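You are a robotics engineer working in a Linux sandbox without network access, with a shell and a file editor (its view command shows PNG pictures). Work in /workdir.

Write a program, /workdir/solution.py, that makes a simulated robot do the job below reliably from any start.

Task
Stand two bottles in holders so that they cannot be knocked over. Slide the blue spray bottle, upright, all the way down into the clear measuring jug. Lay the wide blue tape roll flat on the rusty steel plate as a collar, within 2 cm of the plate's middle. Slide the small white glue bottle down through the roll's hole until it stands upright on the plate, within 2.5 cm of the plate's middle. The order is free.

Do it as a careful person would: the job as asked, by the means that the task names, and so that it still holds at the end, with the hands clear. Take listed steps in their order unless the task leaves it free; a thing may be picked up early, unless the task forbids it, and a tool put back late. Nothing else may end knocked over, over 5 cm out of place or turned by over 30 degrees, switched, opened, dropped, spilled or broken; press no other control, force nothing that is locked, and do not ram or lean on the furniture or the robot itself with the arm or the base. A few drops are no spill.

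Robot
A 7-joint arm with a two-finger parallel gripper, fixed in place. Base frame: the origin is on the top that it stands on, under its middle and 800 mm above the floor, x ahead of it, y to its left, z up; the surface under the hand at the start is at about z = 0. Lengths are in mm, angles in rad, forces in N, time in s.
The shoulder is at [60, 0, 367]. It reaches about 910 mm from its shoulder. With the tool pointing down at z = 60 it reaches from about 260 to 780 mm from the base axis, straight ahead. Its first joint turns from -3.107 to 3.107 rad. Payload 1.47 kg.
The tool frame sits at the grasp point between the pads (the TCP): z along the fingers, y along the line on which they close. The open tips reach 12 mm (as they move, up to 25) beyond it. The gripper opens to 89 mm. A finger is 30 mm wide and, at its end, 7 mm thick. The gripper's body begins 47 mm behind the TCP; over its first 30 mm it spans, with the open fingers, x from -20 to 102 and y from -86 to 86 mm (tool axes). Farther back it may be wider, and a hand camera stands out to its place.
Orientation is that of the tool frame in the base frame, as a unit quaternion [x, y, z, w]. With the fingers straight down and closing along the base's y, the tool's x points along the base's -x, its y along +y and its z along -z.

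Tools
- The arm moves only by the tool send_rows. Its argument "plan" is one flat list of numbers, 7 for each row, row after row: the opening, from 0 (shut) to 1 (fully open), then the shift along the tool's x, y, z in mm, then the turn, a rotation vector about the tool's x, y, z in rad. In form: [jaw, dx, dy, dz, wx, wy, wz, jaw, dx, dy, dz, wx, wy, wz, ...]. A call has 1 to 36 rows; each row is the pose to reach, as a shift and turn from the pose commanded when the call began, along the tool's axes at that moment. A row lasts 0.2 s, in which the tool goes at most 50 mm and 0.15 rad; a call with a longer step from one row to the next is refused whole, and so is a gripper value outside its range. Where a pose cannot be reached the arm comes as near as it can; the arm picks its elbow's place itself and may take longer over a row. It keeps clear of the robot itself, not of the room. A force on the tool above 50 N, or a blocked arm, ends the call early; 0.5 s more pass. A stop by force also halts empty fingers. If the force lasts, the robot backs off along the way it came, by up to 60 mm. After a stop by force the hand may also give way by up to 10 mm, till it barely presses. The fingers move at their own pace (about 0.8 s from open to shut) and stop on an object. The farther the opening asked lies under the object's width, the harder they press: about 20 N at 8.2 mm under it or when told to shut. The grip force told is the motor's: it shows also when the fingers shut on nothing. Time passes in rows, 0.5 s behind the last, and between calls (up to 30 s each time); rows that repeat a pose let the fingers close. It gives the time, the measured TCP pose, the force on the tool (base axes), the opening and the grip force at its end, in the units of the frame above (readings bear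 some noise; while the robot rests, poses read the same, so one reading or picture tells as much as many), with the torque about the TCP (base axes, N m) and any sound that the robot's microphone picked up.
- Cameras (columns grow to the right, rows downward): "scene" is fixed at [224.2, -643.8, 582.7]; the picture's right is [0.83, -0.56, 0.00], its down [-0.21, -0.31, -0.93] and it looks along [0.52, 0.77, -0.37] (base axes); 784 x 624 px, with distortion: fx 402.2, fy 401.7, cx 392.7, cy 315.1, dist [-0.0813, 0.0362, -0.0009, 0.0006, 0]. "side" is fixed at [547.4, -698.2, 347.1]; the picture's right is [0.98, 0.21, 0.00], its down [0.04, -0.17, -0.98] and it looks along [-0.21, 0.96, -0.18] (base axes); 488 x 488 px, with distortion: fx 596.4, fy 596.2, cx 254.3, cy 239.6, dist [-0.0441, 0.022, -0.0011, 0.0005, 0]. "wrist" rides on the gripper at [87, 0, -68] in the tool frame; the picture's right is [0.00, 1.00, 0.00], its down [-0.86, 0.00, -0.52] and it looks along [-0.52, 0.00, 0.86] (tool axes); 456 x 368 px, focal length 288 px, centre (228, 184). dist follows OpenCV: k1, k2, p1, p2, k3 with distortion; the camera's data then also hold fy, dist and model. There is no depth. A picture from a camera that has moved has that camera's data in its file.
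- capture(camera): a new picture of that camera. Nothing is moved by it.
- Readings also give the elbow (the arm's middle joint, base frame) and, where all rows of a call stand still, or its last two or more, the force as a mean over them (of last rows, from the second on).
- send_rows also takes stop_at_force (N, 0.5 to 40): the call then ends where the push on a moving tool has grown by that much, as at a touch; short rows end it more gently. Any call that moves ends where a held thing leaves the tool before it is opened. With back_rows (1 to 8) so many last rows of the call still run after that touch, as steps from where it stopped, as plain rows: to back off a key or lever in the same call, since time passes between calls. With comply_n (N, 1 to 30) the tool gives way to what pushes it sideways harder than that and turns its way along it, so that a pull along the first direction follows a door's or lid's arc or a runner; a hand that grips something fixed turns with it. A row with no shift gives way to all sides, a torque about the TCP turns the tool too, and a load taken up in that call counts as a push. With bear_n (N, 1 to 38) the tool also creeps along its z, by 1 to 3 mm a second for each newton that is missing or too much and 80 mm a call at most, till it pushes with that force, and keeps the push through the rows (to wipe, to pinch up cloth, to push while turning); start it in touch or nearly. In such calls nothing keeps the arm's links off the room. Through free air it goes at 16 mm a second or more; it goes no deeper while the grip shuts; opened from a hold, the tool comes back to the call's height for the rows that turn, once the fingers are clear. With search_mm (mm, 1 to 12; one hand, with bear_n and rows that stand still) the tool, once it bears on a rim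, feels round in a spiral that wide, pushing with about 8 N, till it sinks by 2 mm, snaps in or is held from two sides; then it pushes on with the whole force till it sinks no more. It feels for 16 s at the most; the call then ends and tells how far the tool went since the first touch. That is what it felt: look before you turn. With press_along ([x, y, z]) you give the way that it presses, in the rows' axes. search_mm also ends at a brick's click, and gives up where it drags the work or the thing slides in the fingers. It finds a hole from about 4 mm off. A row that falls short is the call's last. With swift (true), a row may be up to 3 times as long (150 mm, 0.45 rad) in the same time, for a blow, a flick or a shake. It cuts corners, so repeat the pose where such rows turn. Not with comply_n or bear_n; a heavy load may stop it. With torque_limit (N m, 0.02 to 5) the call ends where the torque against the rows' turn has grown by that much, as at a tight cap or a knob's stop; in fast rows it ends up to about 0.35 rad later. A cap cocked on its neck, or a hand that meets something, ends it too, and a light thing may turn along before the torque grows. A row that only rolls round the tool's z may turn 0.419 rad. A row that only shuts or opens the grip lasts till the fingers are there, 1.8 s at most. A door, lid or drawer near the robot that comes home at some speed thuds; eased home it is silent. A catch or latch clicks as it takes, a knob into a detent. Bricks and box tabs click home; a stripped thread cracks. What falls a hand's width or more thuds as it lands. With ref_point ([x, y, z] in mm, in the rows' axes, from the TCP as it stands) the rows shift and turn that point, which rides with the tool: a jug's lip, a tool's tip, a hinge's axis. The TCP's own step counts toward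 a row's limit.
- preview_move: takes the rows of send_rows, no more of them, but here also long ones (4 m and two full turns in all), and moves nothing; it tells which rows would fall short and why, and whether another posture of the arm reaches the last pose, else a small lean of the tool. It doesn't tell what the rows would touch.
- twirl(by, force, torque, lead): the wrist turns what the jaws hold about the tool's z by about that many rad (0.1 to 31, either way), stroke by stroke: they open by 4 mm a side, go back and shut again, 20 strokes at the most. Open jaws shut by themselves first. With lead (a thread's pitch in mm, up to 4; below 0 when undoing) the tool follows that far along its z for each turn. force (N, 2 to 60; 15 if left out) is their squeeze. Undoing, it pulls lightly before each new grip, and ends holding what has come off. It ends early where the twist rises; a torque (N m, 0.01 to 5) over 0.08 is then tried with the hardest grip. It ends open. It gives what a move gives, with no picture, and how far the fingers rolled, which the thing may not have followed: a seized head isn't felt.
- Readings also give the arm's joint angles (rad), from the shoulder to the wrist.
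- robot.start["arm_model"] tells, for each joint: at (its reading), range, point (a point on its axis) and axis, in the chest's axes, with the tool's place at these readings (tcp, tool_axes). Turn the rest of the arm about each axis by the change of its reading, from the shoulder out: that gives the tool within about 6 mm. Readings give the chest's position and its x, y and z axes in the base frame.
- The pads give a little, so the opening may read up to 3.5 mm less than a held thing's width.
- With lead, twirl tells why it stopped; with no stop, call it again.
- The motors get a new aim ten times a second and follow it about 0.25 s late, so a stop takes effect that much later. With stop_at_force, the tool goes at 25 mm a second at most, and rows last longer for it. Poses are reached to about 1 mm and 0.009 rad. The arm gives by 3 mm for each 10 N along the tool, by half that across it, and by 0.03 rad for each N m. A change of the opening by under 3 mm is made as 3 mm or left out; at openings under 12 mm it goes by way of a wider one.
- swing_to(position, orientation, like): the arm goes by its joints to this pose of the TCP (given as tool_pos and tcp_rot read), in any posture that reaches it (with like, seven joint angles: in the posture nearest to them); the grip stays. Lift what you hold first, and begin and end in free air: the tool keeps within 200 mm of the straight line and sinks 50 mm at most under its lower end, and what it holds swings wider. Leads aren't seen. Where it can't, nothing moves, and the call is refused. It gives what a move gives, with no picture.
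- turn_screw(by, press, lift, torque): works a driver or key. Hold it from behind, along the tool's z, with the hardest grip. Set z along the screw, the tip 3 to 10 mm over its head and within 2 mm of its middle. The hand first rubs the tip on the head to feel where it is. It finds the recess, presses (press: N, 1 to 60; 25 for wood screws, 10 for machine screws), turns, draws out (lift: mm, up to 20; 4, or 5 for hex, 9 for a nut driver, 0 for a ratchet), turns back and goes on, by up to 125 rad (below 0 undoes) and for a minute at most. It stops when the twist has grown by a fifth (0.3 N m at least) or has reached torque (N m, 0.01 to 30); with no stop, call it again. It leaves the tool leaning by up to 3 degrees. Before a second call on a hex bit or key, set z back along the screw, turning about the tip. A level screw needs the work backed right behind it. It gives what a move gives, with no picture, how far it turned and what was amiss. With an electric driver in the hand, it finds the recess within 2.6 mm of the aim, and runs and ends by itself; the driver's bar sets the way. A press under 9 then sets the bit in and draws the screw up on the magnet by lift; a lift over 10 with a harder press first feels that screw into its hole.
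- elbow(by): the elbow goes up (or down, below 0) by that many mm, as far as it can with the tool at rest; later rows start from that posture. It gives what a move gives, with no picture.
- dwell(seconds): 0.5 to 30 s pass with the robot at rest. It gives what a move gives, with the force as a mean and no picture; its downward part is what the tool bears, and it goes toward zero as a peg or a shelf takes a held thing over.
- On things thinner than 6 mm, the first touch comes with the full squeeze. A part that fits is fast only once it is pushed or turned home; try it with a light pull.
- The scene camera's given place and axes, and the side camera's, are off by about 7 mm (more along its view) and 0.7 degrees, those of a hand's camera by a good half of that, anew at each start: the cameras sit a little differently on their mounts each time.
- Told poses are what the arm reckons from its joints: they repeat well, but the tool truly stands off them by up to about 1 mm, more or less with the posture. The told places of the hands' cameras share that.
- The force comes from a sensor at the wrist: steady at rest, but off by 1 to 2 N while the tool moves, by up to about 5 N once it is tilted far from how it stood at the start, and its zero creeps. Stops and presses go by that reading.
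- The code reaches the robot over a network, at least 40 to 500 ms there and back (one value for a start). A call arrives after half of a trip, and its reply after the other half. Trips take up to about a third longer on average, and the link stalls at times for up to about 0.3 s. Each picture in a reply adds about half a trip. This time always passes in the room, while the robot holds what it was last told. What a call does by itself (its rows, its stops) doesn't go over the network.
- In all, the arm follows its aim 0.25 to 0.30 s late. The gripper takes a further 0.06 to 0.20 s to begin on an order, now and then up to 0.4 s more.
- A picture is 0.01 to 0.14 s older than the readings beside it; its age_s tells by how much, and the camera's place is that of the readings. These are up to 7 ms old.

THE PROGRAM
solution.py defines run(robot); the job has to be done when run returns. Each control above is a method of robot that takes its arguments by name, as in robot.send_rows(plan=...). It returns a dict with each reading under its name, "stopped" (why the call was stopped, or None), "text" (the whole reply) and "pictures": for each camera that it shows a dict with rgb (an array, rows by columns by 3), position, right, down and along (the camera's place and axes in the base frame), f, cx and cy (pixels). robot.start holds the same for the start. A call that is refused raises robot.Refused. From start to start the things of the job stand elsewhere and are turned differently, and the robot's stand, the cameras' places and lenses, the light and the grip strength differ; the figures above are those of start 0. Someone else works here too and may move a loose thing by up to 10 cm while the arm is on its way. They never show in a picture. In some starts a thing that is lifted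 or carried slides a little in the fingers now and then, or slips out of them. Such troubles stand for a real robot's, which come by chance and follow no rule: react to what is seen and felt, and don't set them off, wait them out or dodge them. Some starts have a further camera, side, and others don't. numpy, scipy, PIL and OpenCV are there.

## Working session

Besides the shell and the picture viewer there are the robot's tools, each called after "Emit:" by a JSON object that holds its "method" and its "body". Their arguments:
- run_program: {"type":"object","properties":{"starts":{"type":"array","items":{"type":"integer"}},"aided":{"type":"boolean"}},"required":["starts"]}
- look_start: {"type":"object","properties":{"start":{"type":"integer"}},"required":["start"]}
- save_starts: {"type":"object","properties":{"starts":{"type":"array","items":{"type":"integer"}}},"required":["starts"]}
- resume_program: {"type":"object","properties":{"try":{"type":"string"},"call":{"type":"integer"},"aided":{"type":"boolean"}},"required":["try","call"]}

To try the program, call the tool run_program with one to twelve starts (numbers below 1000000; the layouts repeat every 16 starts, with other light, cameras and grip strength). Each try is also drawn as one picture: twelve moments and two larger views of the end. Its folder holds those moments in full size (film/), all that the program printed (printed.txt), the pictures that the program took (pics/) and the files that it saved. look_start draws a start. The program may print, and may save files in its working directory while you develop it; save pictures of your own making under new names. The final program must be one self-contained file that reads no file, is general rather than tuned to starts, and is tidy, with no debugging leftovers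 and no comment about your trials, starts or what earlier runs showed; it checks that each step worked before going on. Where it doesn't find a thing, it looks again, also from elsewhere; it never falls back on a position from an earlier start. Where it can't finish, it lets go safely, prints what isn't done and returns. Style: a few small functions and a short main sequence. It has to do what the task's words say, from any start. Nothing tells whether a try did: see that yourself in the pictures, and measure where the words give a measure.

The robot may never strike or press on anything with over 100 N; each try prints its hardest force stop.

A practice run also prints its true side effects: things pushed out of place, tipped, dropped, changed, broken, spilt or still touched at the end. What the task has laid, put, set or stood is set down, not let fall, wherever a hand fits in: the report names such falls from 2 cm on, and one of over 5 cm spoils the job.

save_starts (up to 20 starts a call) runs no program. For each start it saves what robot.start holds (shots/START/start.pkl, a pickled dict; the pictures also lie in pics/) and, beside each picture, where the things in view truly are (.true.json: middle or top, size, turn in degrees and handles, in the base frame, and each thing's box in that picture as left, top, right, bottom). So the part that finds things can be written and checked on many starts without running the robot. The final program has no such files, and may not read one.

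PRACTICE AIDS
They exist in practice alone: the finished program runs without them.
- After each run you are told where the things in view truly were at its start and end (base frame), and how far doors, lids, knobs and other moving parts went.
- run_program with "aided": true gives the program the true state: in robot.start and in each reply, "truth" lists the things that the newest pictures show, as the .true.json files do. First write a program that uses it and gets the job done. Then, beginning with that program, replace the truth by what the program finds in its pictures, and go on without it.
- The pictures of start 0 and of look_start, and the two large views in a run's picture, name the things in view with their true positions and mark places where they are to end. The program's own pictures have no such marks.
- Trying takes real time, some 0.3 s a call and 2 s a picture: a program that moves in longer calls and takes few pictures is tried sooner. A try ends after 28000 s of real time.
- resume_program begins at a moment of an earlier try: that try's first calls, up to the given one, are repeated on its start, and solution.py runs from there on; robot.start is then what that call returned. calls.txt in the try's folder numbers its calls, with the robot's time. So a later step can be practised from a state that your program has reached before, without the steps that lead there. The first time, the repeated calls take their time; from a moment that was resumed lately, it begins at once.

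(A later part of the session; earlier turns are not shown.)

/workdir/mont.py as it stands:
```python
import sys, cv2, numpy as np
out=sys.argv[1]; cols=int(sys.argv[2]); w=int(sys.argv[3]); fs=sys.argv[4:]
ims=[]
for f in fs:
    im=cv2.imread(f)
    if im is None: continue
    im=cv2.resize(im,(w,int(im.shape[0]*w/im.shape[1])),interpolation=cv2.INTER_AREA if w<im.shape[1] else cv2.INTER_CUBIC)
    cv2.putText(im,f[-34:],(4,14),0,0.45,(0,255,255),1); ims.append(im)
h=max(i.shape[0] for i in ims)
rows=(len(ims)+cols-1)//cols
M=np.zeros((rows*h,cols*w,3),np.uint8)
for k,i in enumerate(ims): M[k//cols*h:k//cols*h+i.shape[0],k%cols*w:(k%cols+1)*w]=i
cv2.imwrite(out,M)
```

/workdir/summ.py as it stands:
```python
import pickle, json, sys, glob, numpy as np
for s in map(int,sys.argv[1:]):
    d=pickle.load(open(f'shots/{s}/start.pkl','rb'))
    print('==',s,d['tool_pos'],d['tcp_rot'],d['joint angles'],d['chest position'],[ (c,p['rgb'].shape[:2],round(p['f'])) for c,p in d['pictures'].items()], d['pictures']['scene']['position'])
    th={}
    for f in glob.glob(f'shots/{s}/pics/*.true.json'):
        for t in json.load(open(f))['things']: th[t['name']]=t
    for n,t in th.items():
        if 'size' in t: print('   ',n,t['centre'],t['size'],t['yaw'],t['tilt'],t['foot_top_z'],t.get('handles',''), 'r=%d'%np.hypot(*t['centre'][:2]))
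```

View /workdir/v/a.png

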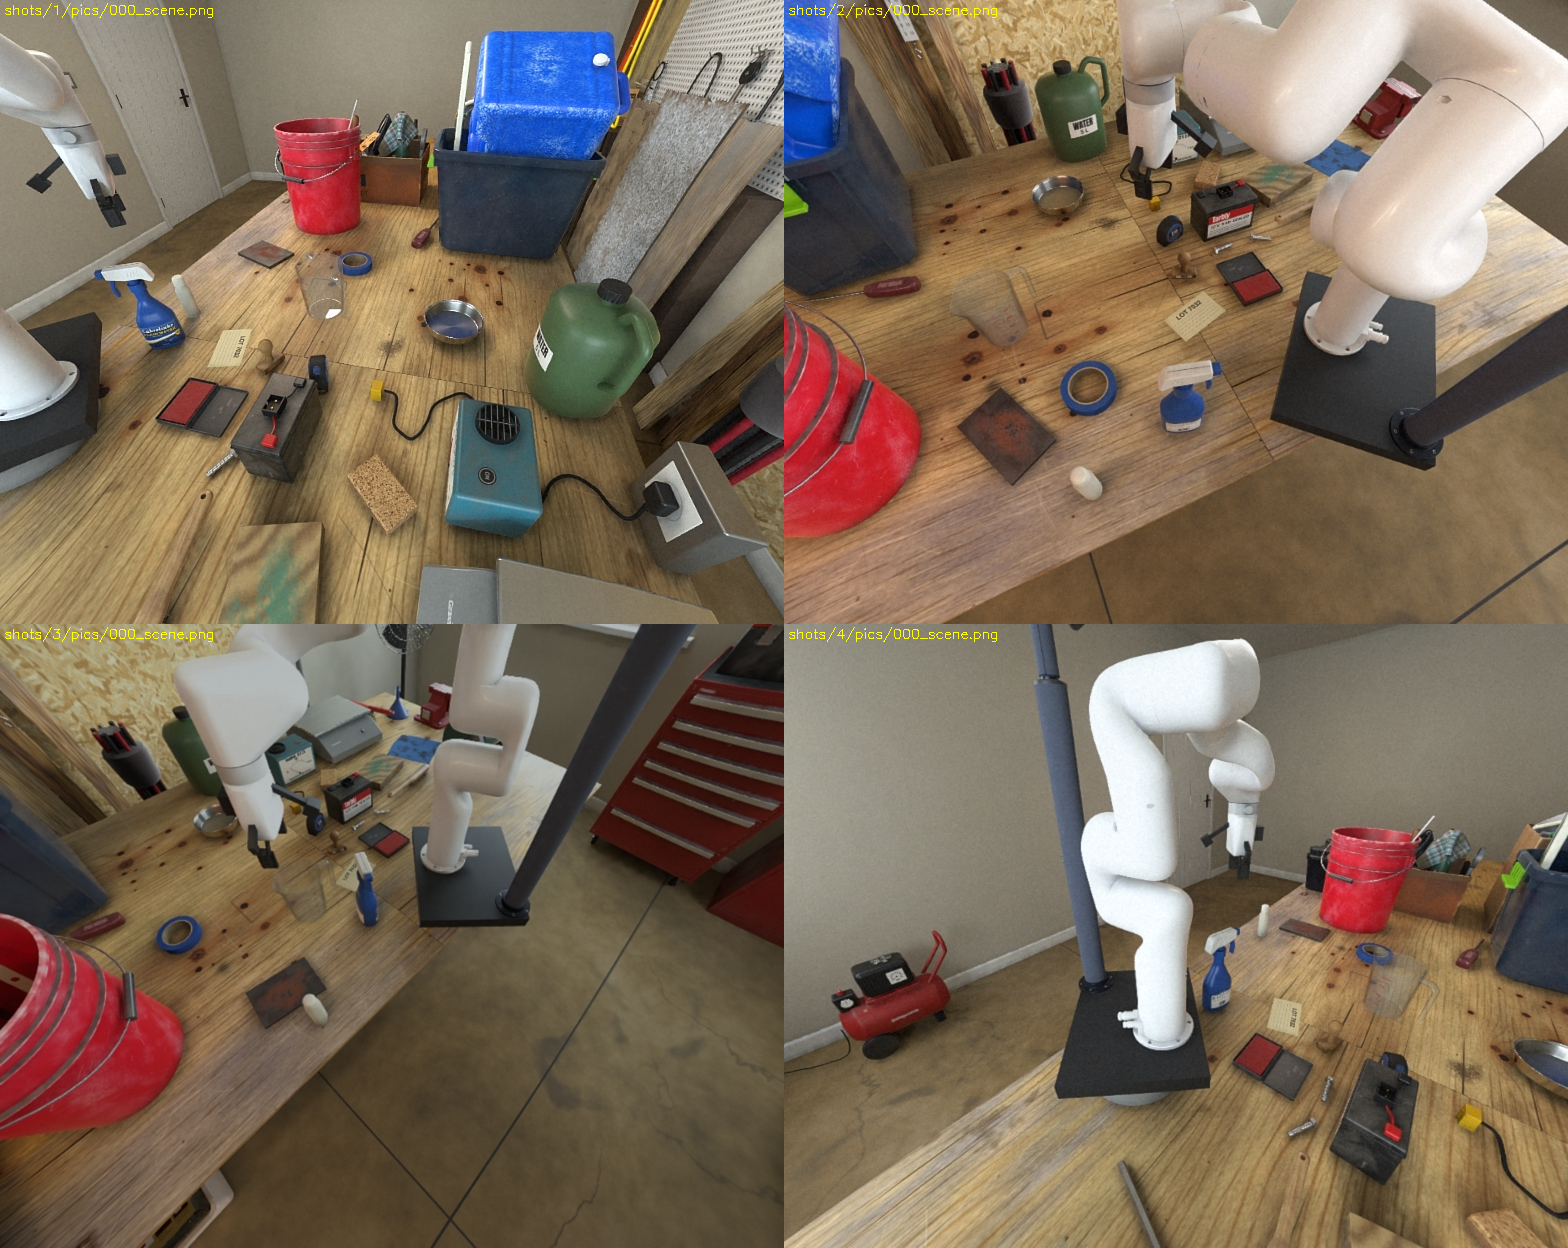

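View /workdir/v/b.png

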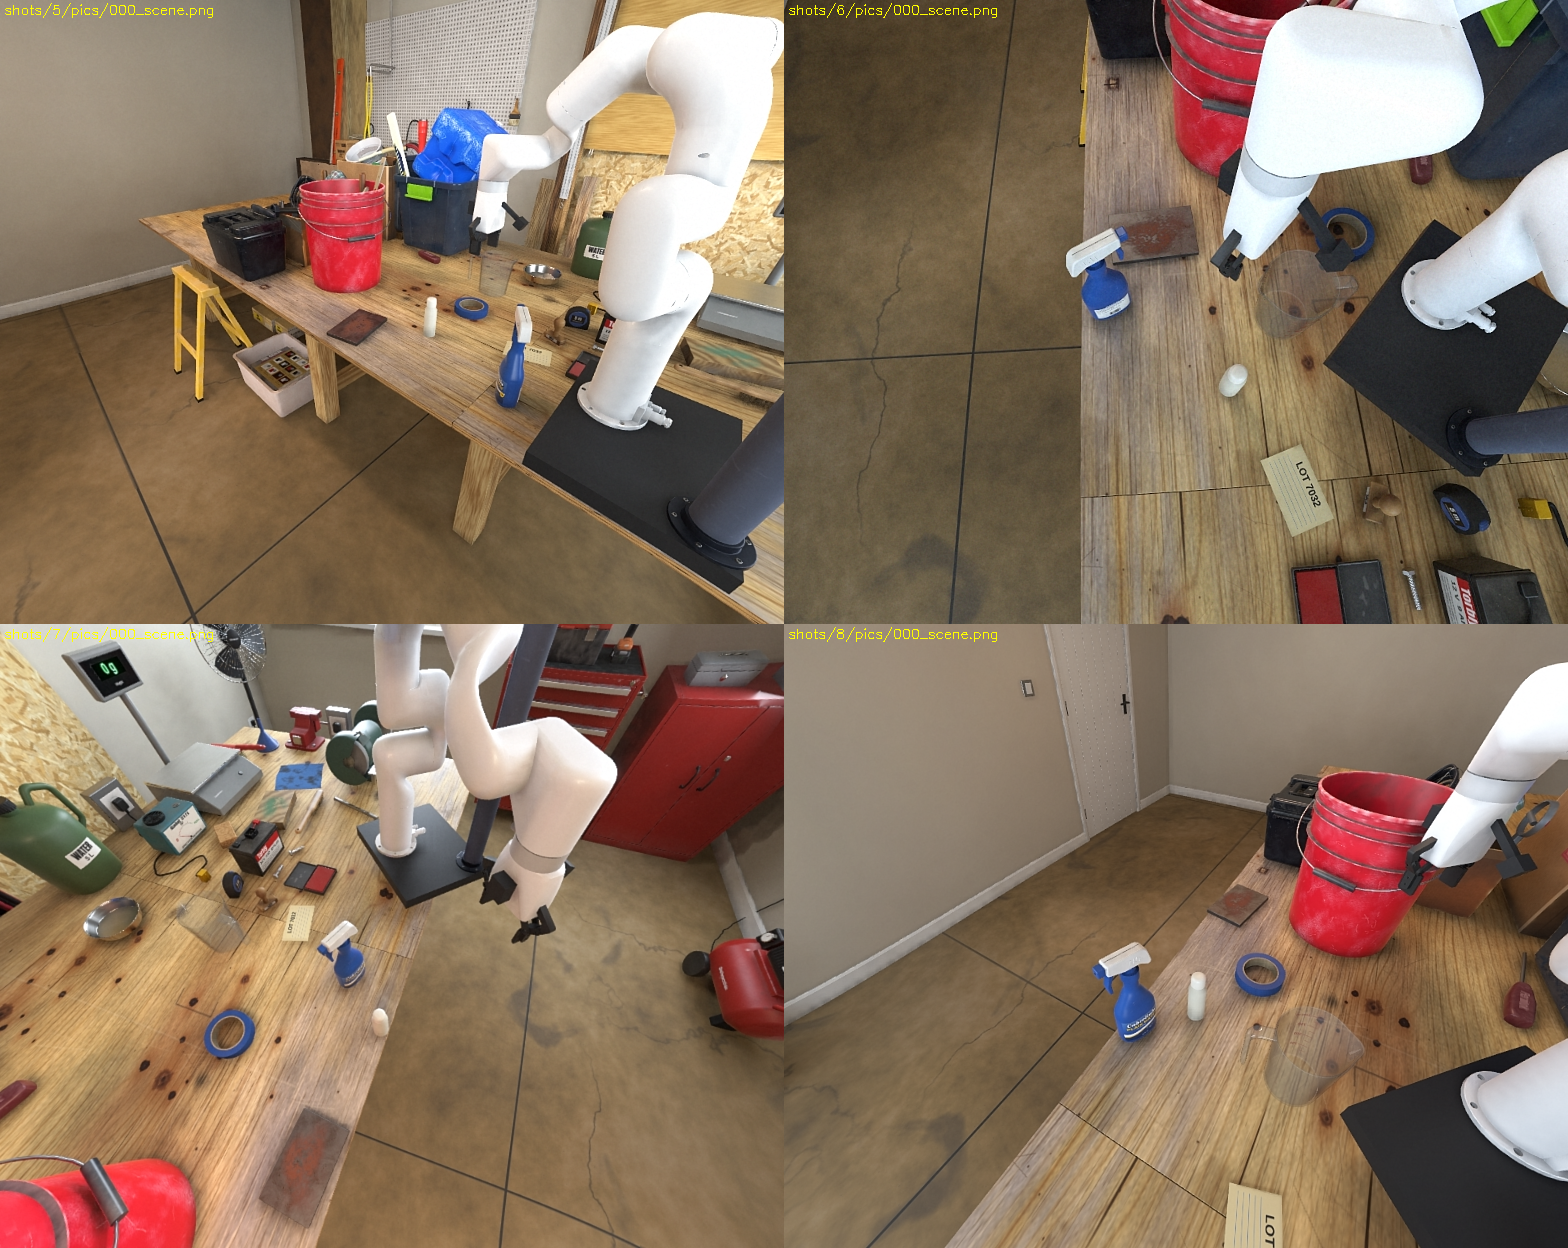

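View /workdir/v/c.png

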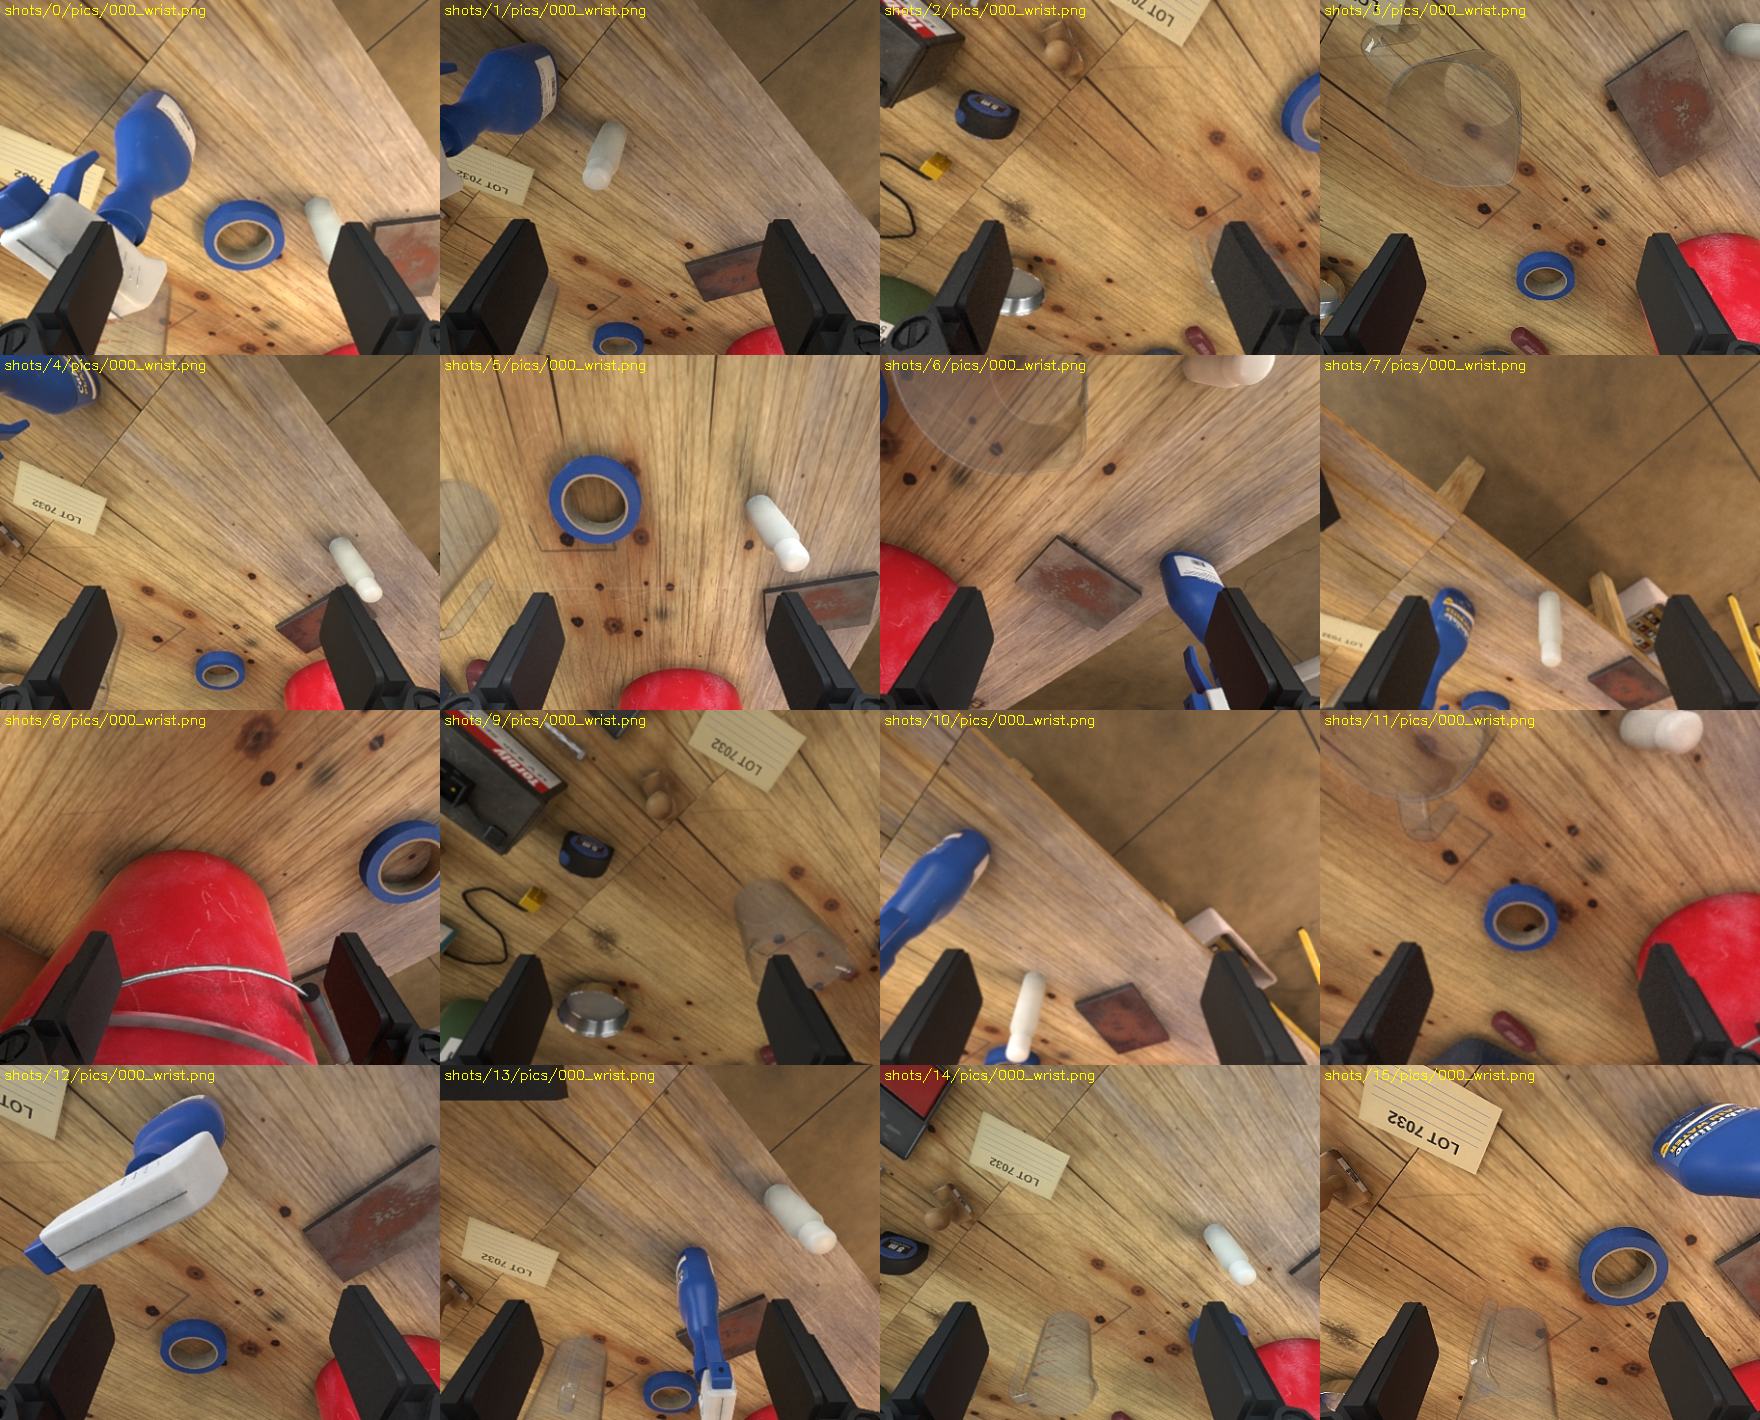

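Emit:
{"method": "save_starts", "body": {"starts": [16,17,18,19,20,21,22,23,24,25,26,27,28,29,30,31]}}

```text
shots/16: start.pkl, pics/000_scene.true.json, pics/000_wrist.true.json, pics/000_side.true.json
shots/17: start.pkl, pics/000_scene.true.json, pics/000_wrist.true.json, pics/000_side.true.json
shots/18: start.pkl, pics/000_scene.true.json, pics/000_wrist.true.json, pics/000_side.true.json
shots/19: start.pkl, pics/000_scene.true.json, pics/000_wrist.true.json, pics/000_side.true.json
shots/20: start.pkl, pics/000_scene.true.json, pics/000_wrist.true.json, pics/000_side.true.json
shots/21: start.pkl, pics/000_scene.true.json, pics/000_wrist.true.json, pics/000_side.true.json
start 22: the simulator could not run this start; take another
shots/23: start.pkl, pics/000_scene.true.json, pics/000_wrist.true.json, pics/000_side.true.json
shots/24: start.pkl, pics/000_scene.true.json, pics/000_wrist.true.json, pics/000_side.true.json
shots/25: start.pkl, pics/000_scene.true.json, pics/000_wrist.true.json, pics/000_side.true.json
shots/26: start.pkl, pics/000_scene.true.json, pics/000_wrist.true.json, pics/000_side.true.json
shots/27: start.pkl, pics/000_scene.true.json, pics/000_wrist.true.json, pics/000_side.true.json
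shots/28: start.pkl, pics/000_scene.true.json, pics/000_wrist.true.json, pics/000_side.true.json
shots/29: start.pkl, pics/000_scene.true.json, pics/000_wrist.true.json, pics/000_side.true.json
shots/30: start.pkl, pics/000_scene.true.json, pics/000_wrist.true.json, pics/000_side.true.json
shots/31: start.pkl, pics/000_scene.true.json, pics/000_wrist.true.json, pics/000_side.true.json
```

```bash
cd /workdir; python3 mont.py v/a.png 3 620 shots/{9,10,11,12,13,14,15,16,17}/pics/000_scene.png; python3 mont.py v/b.png 4 400 shots/{0..15}/pics/000_side.png; python3 summ.py 16 17 18 20 22 | grep -v -E "lot|stamp|ink|bolt|batt|measure |yellow"
```

```text
== 16 [462.4, 23.6, 276.9] [0.001, 1.0, 0.0, 0.001] [1.407, -0.55, -1.237, 2.332, -0.592, 1.086, -2.615] [0.1, 0.1, 367.0] [('scene', (624, 784), 353), ('wrist', (368, 456), 288), ('side', (488, 488), 434)] [222.7 644.9 580. ]
    spray bottle [315.0, 193.0, 112.0] [99.0, 52.0, 225.0] 27.0 0 [0.0, 225.0]  r=369
    measuring jug [614.0, 112.0, 73.0] [173.0, 120.0, 145.0] -85.0 0 [0.0, 145.0] [[622.0, 32.0, 80.0]] r=624
    masking tape [486.0, 291.0, 13.0] [112.0, 112.0, 25.0] -53.0 0 [0.0, 25.0]  r=566
    steel plate [542.0, 542.0, 6.0] [170.0, 110.0, 12.0] -170.0 0 [0.0, 12.0]  r=766
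    glue bottle [443.0, 392.0, 62.0] [36.0, 36.0, 124.0] 155.0 0 [0.0, 124.0]  r=591
== 17 [512.7, -150.2, 243.7] [0.0, 1.0, 0.0, 0.0] [0.059, 0.134, -0.389, 2.143, 0.066, 0.874, 2.772] [0.1, -0.2, 366.9] [('scene', (624, 784), 425), ('wrist', (368, 456), 288), ('side', (488, 488), 344)] [ 55.1 494.4 738.2]
    spray bottle [246.0, 149.0, 112.0] [99.0, 52.0, 225.0] -9.0 0 [0.0, 225.0]  r=287
    measuring jug [648.0, 34.0, 73.0] [173.0, 120.0, 145.0] -79.0 0 [0.0, 145.0] [[663.0, -45.0, 80.0]] r=648
    masking tape [821.0, 203.0, 13.0] [112.0, 112.0, 25.0] 11.0 0 [0.0, 25.0]  r=845
    steel plate [596.0, 441.0, 6.0] [170.0, 110.0, 12.0] 113.0 0 [0.0, 12.0]  r=741
    glue bottle [327.0, 233.0, 62.0] [36.0, 36.0, 124.0] -125.0 0 [0.0, 124.0]  r=401
    sanding block [513.0, -456.0, 15.0] [110.0, 62.0, 30.0] -85.0 0 [0.0, 30.0]  r=686
== 18 [413.2, 324.2, 267.5] [0.001, 1.0, 0.0, 0.0] [0.614, 0.099, 0.131, 2.103, -0.016, 0.941, -2.386] [0.0, 0.0, 367.1] [('scene', (624, 784), 384), ('wrist', (368, 456), 288), ('side', (488, 488), 642)] [223.5 645.8 579.7]
    spray bottle [286.0, 246.0, 112.0] [99.0, 52.0, 225.0] 28.0 0 [0.0, 225.0]  r=377
    measuring jug [739.0, 176.0, 73.0] [173.0, 120.0, 145.0] -109.0 0 [0.0, 145.0] [[713.0, 100.0, 80.0]] r=759
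    masking tape [493.0, 255.0, 13.0] [112.0, 112.0, 25.0] -137.0 0 [0.0, 25.0]  r=555
    steel plate [603.0, 398.0, 6.0] [170.0, 110.0, 12.0] -18.0 0 [0.0, 12.0]  r=722
    glue bottle [400.0, 429.0, 62.0] [36.0, 36.0, 124.0] 72.0 0 [0.0, 124.0]  r=586
== 20 [364.2, 375.4, 329.2] [0.0, 1.0, 0.0, 0.0] [0.791, 0.045, 0.101, 1.983, -0.005, 1.114, -2.248] [0.1, -0.1, 367.2] [('scene', (624, 784), 347), ('wrist', (368, 456), 288), ('side', (488, 488), 356)] [  54.9 -494.   583.3]
    spray bottle [218.0, 179.0, 112.0] [99.0, 52.0, 225.0] -152.0 0 [0.0, 225.0]  r=282
    measuring jug [675.0, 99.0, 73.0] [173.0, 120.0, 145.0] -70.0 0 [0.0, 145.0] [[702.0, 23.0, 80.0]] r=682
    masking tape [808.0, 361.0, 13.0] [112.0, 112.0, 25.0] -7.0 0 [0.0, 25.0]  r=884
    steel plate [649.0, 573.0, 6.0] [170.0, 110.0, 12.0] -46.0 0 [0.0, 12.0]  r=865
    glue bottle [469.0, 564.0, 62.0] [36.0, 36.0, 124.0] 140.0 0 [0.0, 124.0]  r=733Traceback (most recent call last):
  File "/workdir/summ.py", line 3, in <module>
    d=pickle.load(open(f'shots/{s}/start.pkl','rb'))
                  ~~~~^^^^^^^^^^^^^^^^^^^^^^^^^^^^^
FileNotFoundError: [Errno 2] No such file or directory: 'shots/22/start.pkl'
```

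View /workdir/v/a.png

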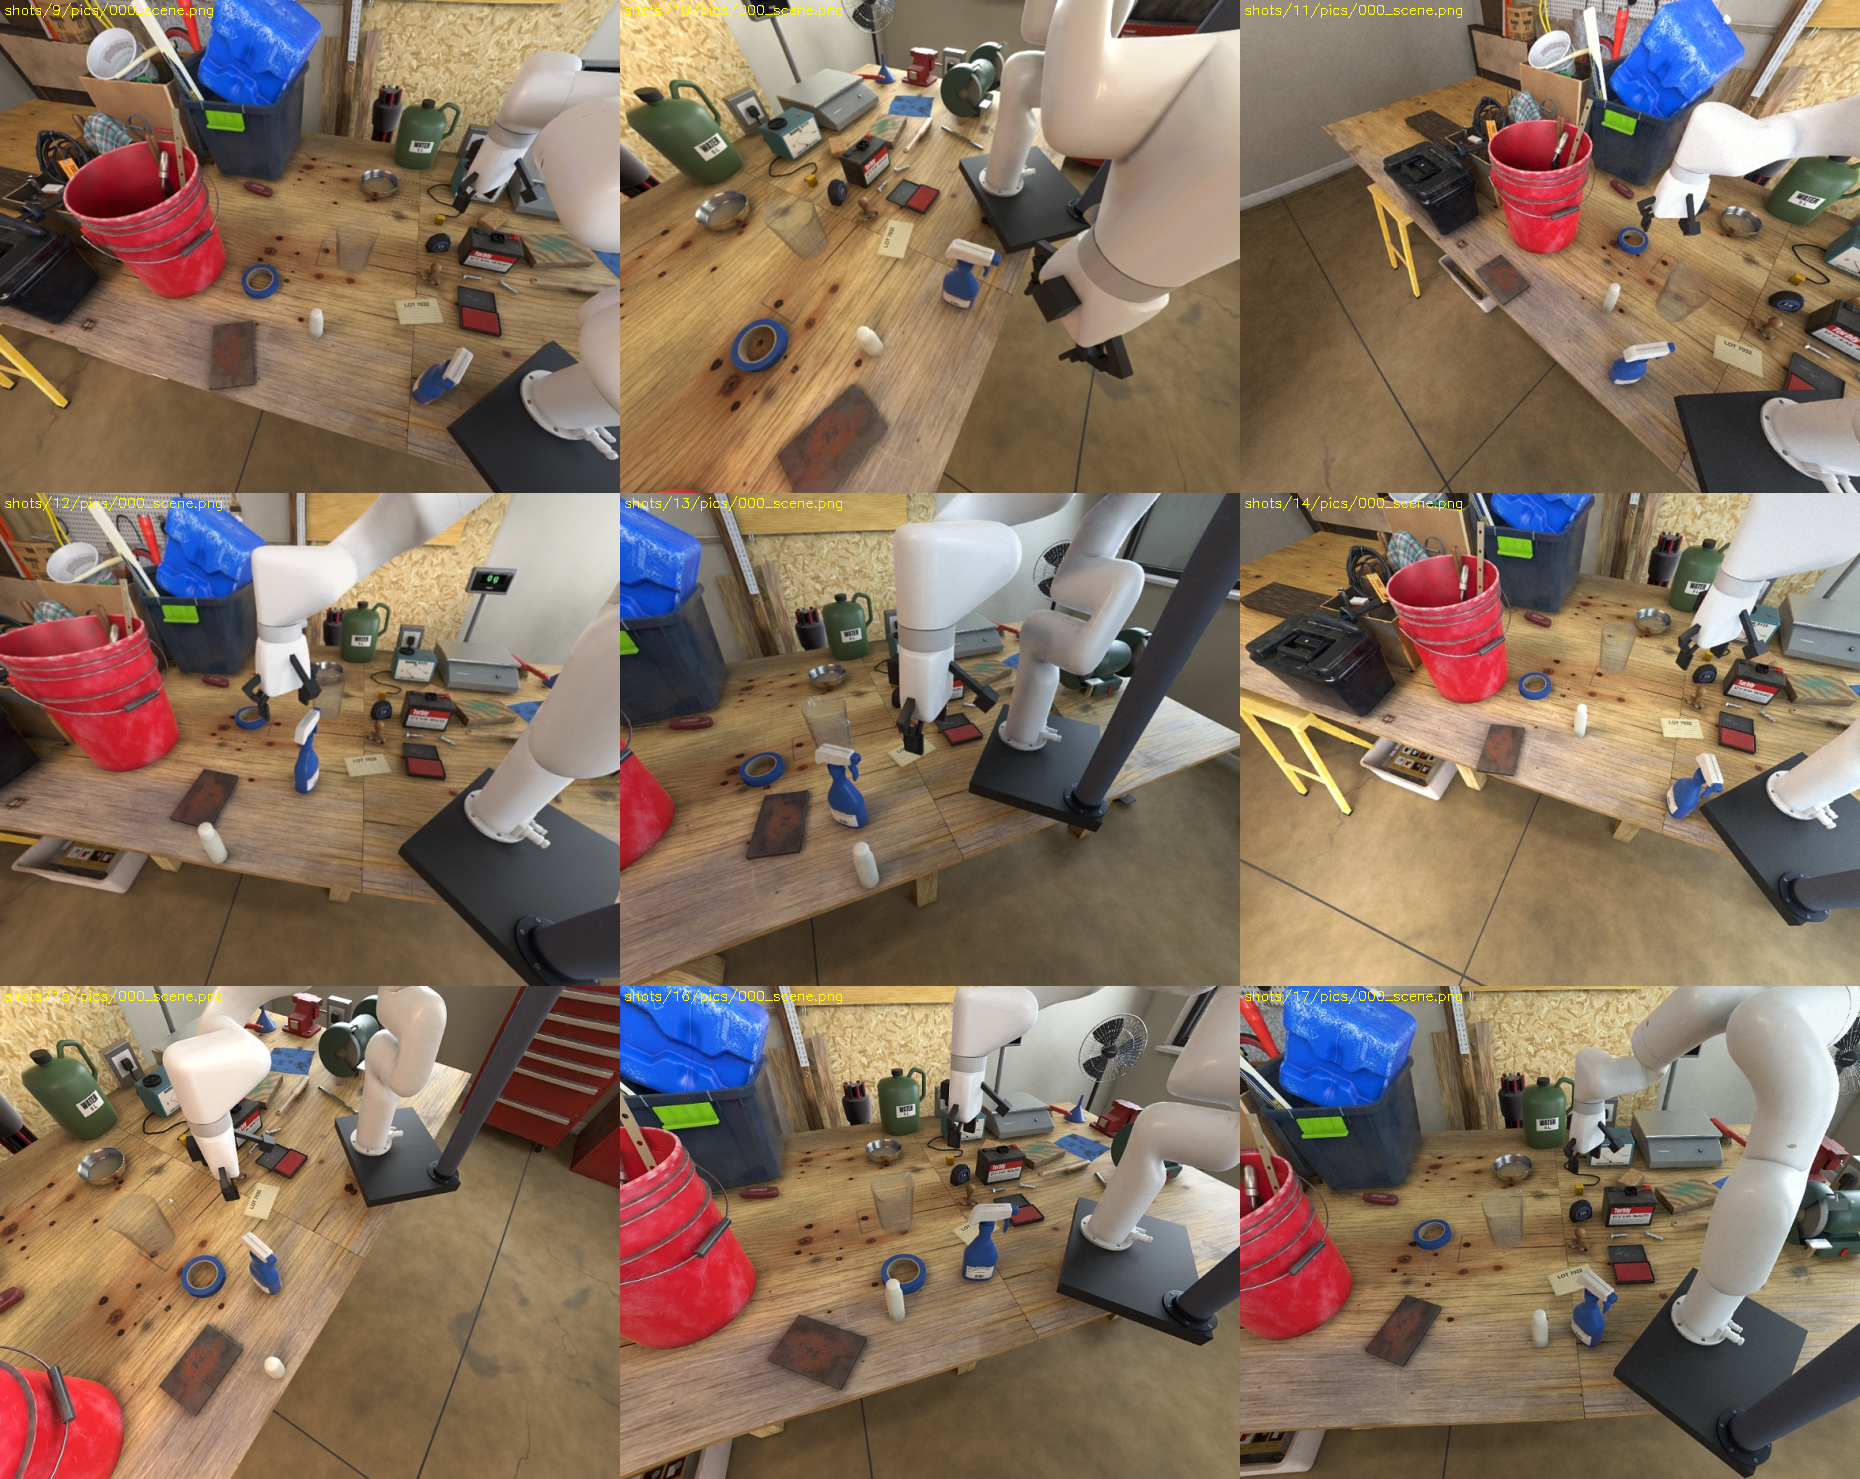

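View /workdir/v/b.png

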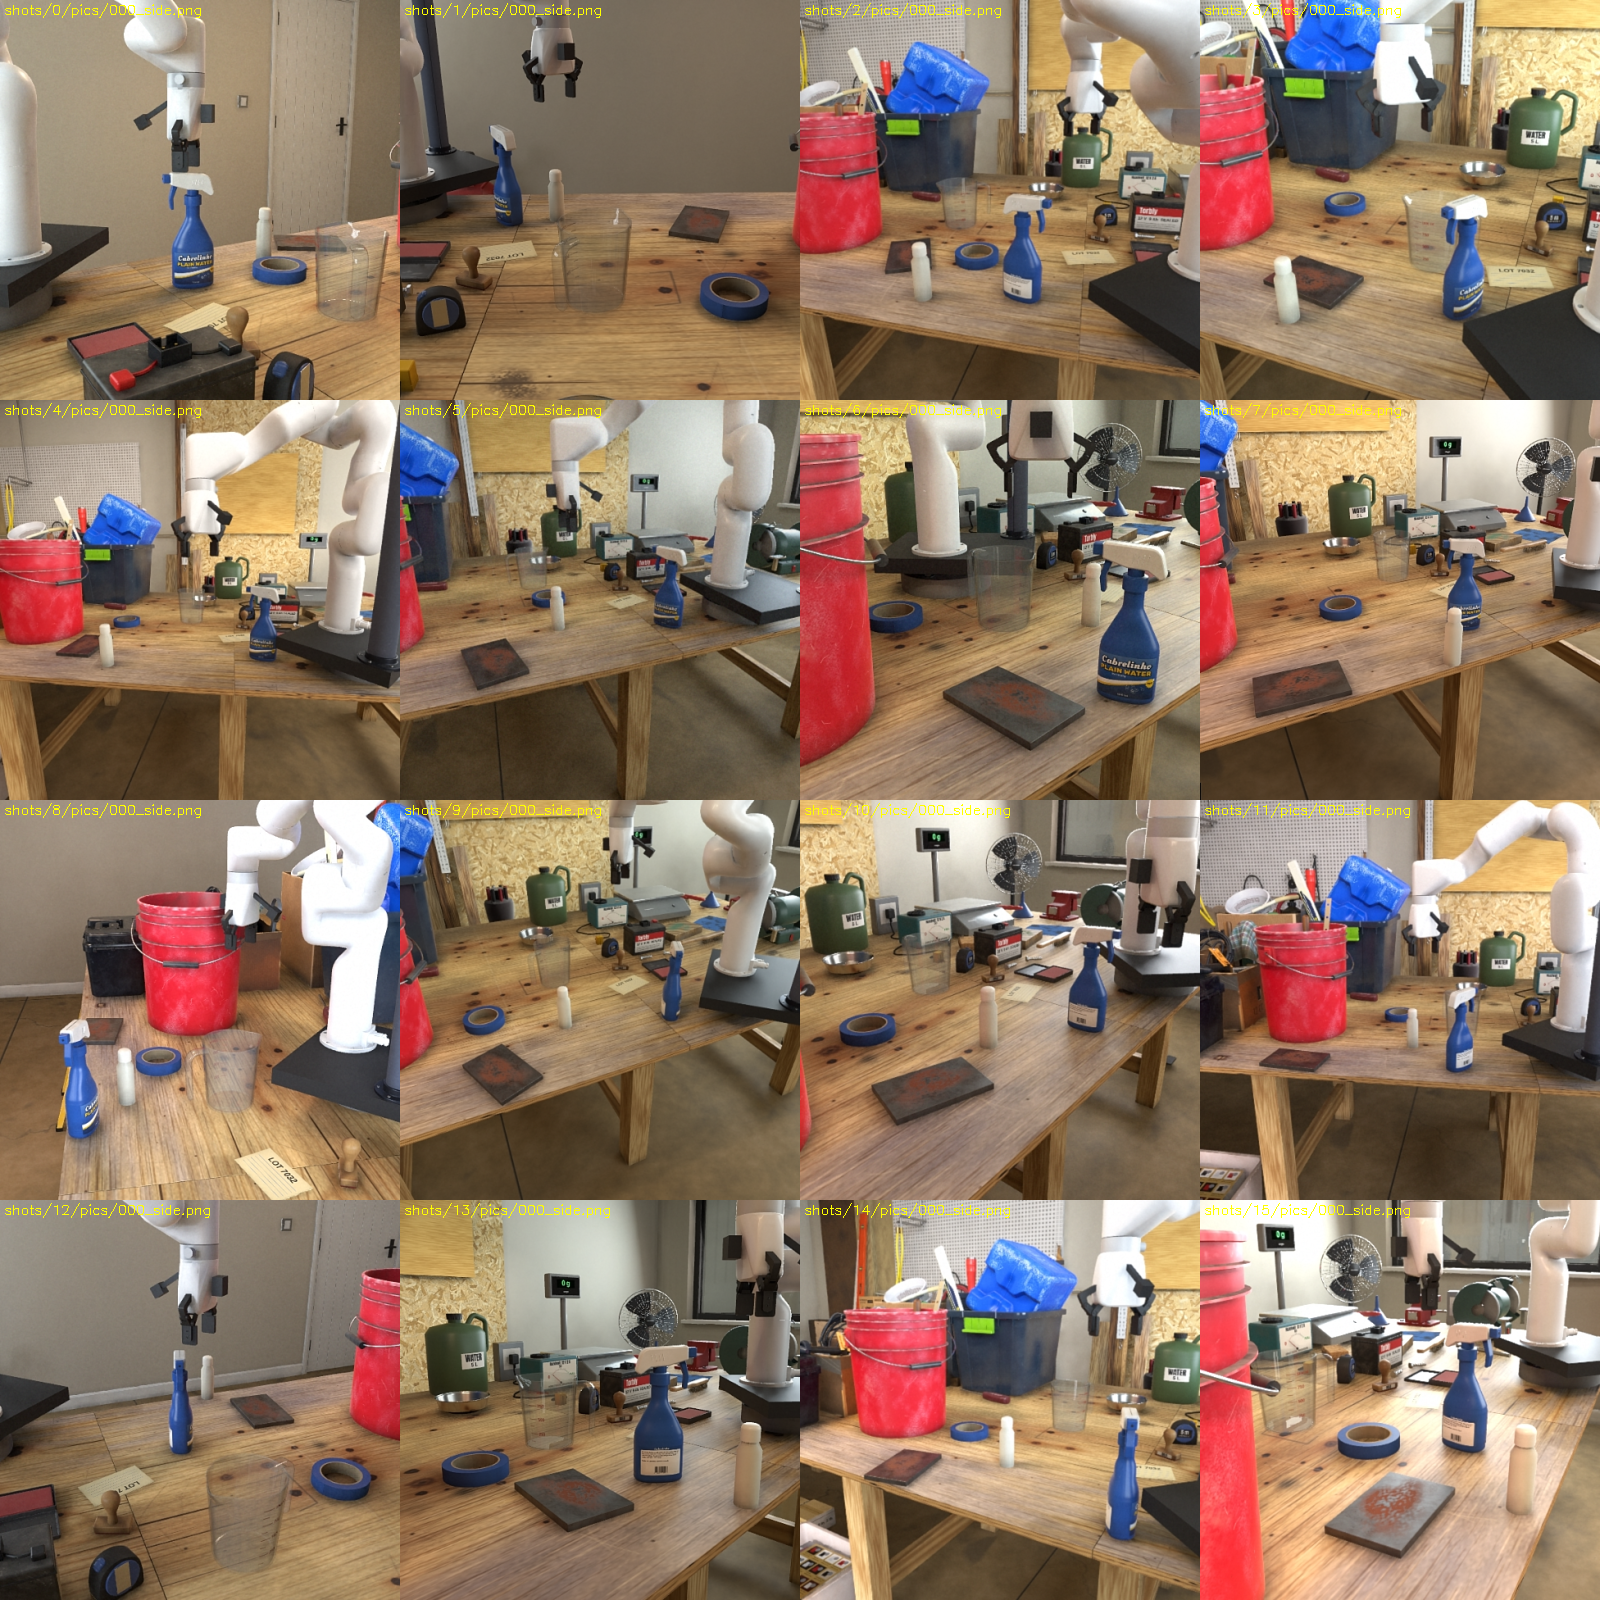

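```bash
cd /workdir; cat > kin.py <<'E'
import numpy as np
from scipy.spatial.transform import Rotation as Rot

class Arm:
    def __init__(self, start):
        m = start["arm_model"]
        axes = np.array(start["chest axes"], float).T
        origin = np.array(start["chest position"], float)
        self.at = np.array(m["at"])
        self.low, self.high = np.array(m["range"]).T
        self.points = np.array(m["point"]) @ axes.T + origin
        self.axes = np.array(m["axis"]) @ axes.T
        self.axes /= np.linalg.norm(self.axes, axis=1, keepdims=True)
        self.tcp = axes @ m["tcp"] + origin
        self.rot = axes @ np.array(m["tool_axes"]).T

    def forward(self, q):
        n = len(q)
        R, t = np.tile(np.eye(3), (n, 1, 1)), np.zeros((n, 3))
        points, axes = [], []
        for i in range(7):
            points.append(R @ self.points[i] + t)
            axes.append(R @ self.axes[i])
            R = R @ Rot.from_rotvec(np.outer(q[:, i] - self.at[i], self.axes[i])).as_matrix()
            t = points[-1] - R @ self.points[i]
        return R @ self.tcp + t, R @ self.rot, np.stack(points, 1), np.stack(axes, 1)

    def inverse(self, pos, rot, q, steps=60):
        q = q.copy()
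        for _ in range(steps):
            p, R, points, axes = self.forward(q)
            err = np.hstack([(pos - p) / 300, Rot.from_matrix(rot @ R.transpose(0, 2, 1), ).as_rotvec()])
            J = np.concatenate([np.cross(axes, p[:, None] - points) / 300, axes], 2)
            step = (J @ np.linalg.solve(J.transpose(0, 2, 1) @ J + 1e-3 * np.eye(6), err[..., None]))[..., 0]
            q += step / np.maximum(1, np.abs(step).max(1, keepdims=True) / 0.3)
            q[:, :6] = np.clip(q[:, :6], self.low[:6], self.high[:6])
        q[:, 6] = (q[:, 6] + np.pi) % (2 * np.pi) - np.pi
        return q, np.linalg.norm(err, axis=1) * 300

def tool_rot(yaw, pitch):
    """x toward yaw, z leaning toward yaw by pitch."""
    return Rot.from_euler("ZYX", np.stack(np.broadcast_arrays(yaw, -pitch, np.pi), -1)).as_matrix()
E
cat > t1.py <<'E'
from kin import *
import pickle
np.set_printoptions(precision=2,suppress=True,linewidth=150)
d=pickle.load(open('shots/0/start.pkl','rb')); A=Arm(d)
print(tool_rot(0,0.5))
for q in ([0,0,0,0,0,0,0],[0,0,0,np.pi/2,0,0,0],[0,0,0,3.15,0,0,0]):
    p,R,pts,ax=A.forward(np.array([q],float)); print(p,R[0][:,2],R[0][:,0]);print(np.hstack([pts[0],ax[0]]))
for s in (1,2,5,8):
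    e=pickle.load(open(f'shots/{s}/start.pkl','rb')); print(A.forward(np.array([e['joint angles']]))[0]-e['tool_pos'])
for z in (18,30,120,170,210,380):
  out=[]
  for pit in (0,10,20,30,40,45,50,60):
    r=np.arange(500,920,2.);n=len(r)
    q,e=A.inverse(np.c_[r+60,0*r,0*r+z],np.tile(tool_rot(0,np.radians(pit)),(n,1,1)),np.tile([0,0.3,0,1.8,0,1.0,0],(n,1)),150)
    out.append(r[e<0.5].max())
  print(z,out)
E
python3 t1.py; python3 -c "import torch" ; python3 -c "import sklearn"; python3 -c "import matplotlib"; python3 --version
```

```text
[[ 0.88 -0.    0.48]
 [ 0.   -1.   -0.  ]
 [ 0.48  0.   -0.88]]
[[ -40.97   -0.07 1249.41]] [ 0. -0.  1.] [-1. -0.  0.]
[[  59.9    -0.09  367.      0.      0.      1.  ]
 [  59.9    -0.09  367.     -0.      1.      0.  ]
 [  59.92   -0.11  660.09    0.     -0.      1.  ]
 [ 112.45   -0.07  660.06   -0.      1.      0.  ]
 [  35.03   -0.06 1002.54    0.      0.      1.  ]
 [  35.03   -0.06 1002.54   -0.      1.     -0.  ]
 [ -40.99   -0.1  1099.6     0.     -0.      1.  ]]
[[701.79   0.08 813.48]] [ 1.  0. -0.] [0. 0. 1.]
[[ 59.9   -0.09 367.     0.     0.     1.  ]
 [ 59.9   -0.09 367.    -0.     1.     0.  ]
 [ 59.92  -0.11 660.09   0.    -0.     1.  ]
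 [112.45  -0.07 660.06  -0.     1.     0.  ]
 [454.92   0.02 737.48   1.     0.    -0.  ]
 [454.92   0.02 737.48  -0.     1.     0.  ]
 [551.99   0.02 813.5    1.     0.    -0.  ]]
[[260.9   -0.    69.45]] [-0.01 -0.   -1.  ] [ 1.    0.   -0.01]
[[ 59.9   -0.09 367.     0.     0.     1.  ]
 [ 59.9   -0.09 367.    -0.     1.     0.  ]
 [ 59.92  -0.11 660.09   0.    -0.     1.  ]
 [112.45  -0.07 660.06  -0.     1.     0.  ]
 [186.99  -0.03 316.95  -0.01   0.    -1.  ]
 [186.99  -0.03 316.95  -0.     1.     0.  ]
 [262.18  -0.04 219.24  -0.01  -0.    -1.  ]]
[[-0.19 -0.73 -0.43]]
[[-0.05 -0.3  -0.08]]
[[ 0.07 -0.16 -0.08]]
[[-0.33  0.33 -0.39]]
18 [np.float64(716.0), np.float64(756.0), np.float64(788.0), np.float64(814.0), np.float64(830.0), np.float64(836.0), np.float64(836.0), np.float64(832.0)]
30 [np.float64(718.0), np.float64(758.0), np.float64(790.0), np.float64(818.0), np.float64(834.0), np.float64(840.0), np.float64(842.0), np.float64(836.0)]
120 [np.float64(724.0), np.float64(766.0), np.float64(802.0), np.float64(834.0), np.float64(856.0), np.float64(864.0), np.float64(870.0), np.float64(872.0)]
170 [np.float64(722.0), np.float64(766.0), np.float64(804.0), np.float64(838.0), np.float64(862.0), np.float64(872.0), np.float64(880.0), np.float64(884.0)]
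210 [np.float64(718.0), np.float64(762.0), np.float64(802.0), np.float64(838.0), np.float64(864.0), np.float64(876.0), np.float64(884.0), np.float64(892.0)]
380 [np.float64(670.0), np.float64(718.0), np.float64(766.0), np.float64(810.0), np.float64(846.0), np.float64(862.0), np.float64(876.0), np.float64(896.0)]
Python 3.13.15Traceback (most recent call last):
  File "<string>", line 1, in <module>
    import torch
ModuleNotFoundError: No module named 'torch'
Traceback (most recent call last):
  File "<string>", line 1, in <module>
    import sklearn
ModuleNotFoundError: No module named 'sklearn'
Traceback (most recent call last):
  File "<string>", line 1, in <module>
    import matplotlib
ModuleNotFoundError: No module named 'matplotlib'
```

```bash
cd /workdir; cat kin.py > solution.py; cat >> solution.py <<'E'

import pickle, time
LOG=[]
def swing(robot, arm, pos, R):
    az=np.arctan2(pos[1],pos[0]-60)
    q,e=arm.inverse(np.array([pos],float),R[None],np.array([[az,0,0,2,0,1.2,0]]))
    r=robot.swing_to(position=list(map(float,pos)),orientation=Rot.from_matrix(R).as_quat().tolist(),like=q[0].tolist())
    print('swing',np.round(q[0],2),e,r['joint angles'],r['t'],r['stopped'])
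    return r
def snap(robot,tag,cam='wrist'):
    r=robot.capture(camera=cam)
    LOG.append((tag,dict(r)))
    return r
def run(robot):
    arm=Arm(robot.start)
    T={t['name']:t for t in robot.start['truth']}
    r=robot.send_rows(plan=sum([[1,0,0,-40*k,0,0,0] for k in range(1,7)],[]))
    print(r['text'], r.keys(), r['pictures'].keys())
    for a in (-60,-30,0,30,60,90):
        a=np.radians(a)
        r=swing(robot,arm,[60+330*np.cos(a),330*np.sin(a),540],tool_rot(a,np.radians(52)))
        r=snap(robot,'survey')
    print(r['text'], r.keys())
    def look(name,h,dist,el,das):
        c=np.array(T[name]['centre'][:2]+[h])
        az=np.arctan2(c[1],c[0]-60)
        for da in das:
            a=az+np.radians(da); R=tool_rot(a,np.radians(el+31.3))
            along=R@[-0.52,0,0.854]
            pos=c-along*dist-R@[87,0,-68]
            try:
                swing(robot,arm,pos,R); snap(robot,name)
            except robot.Refused as e: print('refused',e)
    swing(robot,arm,[400,200,540],tool_rot(0.5,0.6))
    look('spray bottle',200,250,0,[0])
    look('measuring jug',100,330,0,[0])
    look('measuring jug',100,330,25,[-40,0,40])
    look('masking tape',20,400,0,[0])
    look('glue bottle',80,330,20,[-30,30])
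    look('steel plate',10,400,15,[-20,20])
    pickle.dump(LOG,open('log.pkl','wb'))
E
```

```text
(no output)
```

Emit:
{"method": "run_program", "body": {"starts": [0], "aided": true}}

```text
start 0: the program crashed; ended at 2 s after 2 calls; force stops 0; side effects: none; picture: runs/003_start0/film.png
truly, at the start (base frame, mm): spray bottle middle [315.0, 193.0, 112.0], turned 27.0 degrees; measuring jug middle [614.0, 112.0, 73.0], turned -85.0 degrees; masking tape middle [486.0, 291.0, 13.0], turned -53.0 degrees; steel plate middle [542.0, 542.0, 6.0], turned -170.0 degrees; glue bottle middle [443.0, 392.0, 62.0], turned 155.0 degrees; spray bottle trigger middle [287.0, 179.0, 180.0], turned to -0.0 degrees (shut 0.0, open 20.0); lot card middle [385.0, 39.0, 1.0], turned -118.0 degrees; rubber stamp middle [453.0, -71.0, 39.0], turned -157.0 degrees; ink pad middle [297.0, -113.0, 8.0], turned -135.0 degrees
truly, at the end (base frame, mm): spray bottle middle [315.0, 193.0, 112.0], turned 27.0 degrees; measuring jug middle [614.0, 112.0, 73.0], turned -85.0 degrees; masking tape middle [486.0, 291.0, 13.0], turned -53.0 degrees; steel plate middle [542.0, 542.0, 6.0], turned -170.0 degrees; glue bottle middle [443.0, 392.0, 62.0], turned 155.0 degrees; spray bottle trigger middle [287.0, 179.0, 180.0], turned to -0.0 degrees (shut 0.0, open 20.0)
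truly, parts that move: spray bottle trigger turns from 0 (shut) to 20 (open) degrees: -0 at the start, -0 to -0 on the way, -0 at the end
t: 1.9
tool_pos: [292.1, 260.8, 474.3]
tcp_rot: [-0.001, 1.0, -0.001, 0.002]
ft_force: [0.0, -0.1, -0.3]
wrist_torque: [0.01, 0.0, 0.0]
grip_width: 88.8
grip_force: 0.0
joint angles: [0.747, -0.424, 0.075, 2.028, 0.026, 1.534, -2.328]
elbow: [4.1, -47.0, 656.0]
joints allow a turn about the tool's z of: [4.887, -0.873]
chest position: [-0.1, -0.1, 367.0]
chest axes: [[1.0, 0.0, 0.0], [0.0, 1.0, 0.0], [0.0, 0.0, 1.0]] dict_keys(['stopped', 'text', 't', 'tool_pos', 'tcp_rot', 'ft_force', 'wrist_torque', 'grip_width', 'grip_force', 'joint angles', 'elbow', "joints allow a turn about the tool's z of", 'chest position', 'chest axes', 'truth', 'pictures']) dict_keys([])
Traceback (most recent call last):
  File "solution.py", line 63, in run
    r=swing(robot,arm,[60+330*np.cos(a),330*np.sin(a),540],tool_rot(a,np.radians(52)))
  File "solution.py", line 49, in swing
    r=robot.swing_to(position=list(map(float,pos)),orientation=Rot.from_matrix(R).as_quat().tolist(),like=q[0].tolist())
Refused: it found no way there; nothing moved
```

```bash
cd /workdir; ls
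```

```text
kin.py
mont.py
pics
runs
shots
solution.py
start0
summ.py
t1.py
v
```

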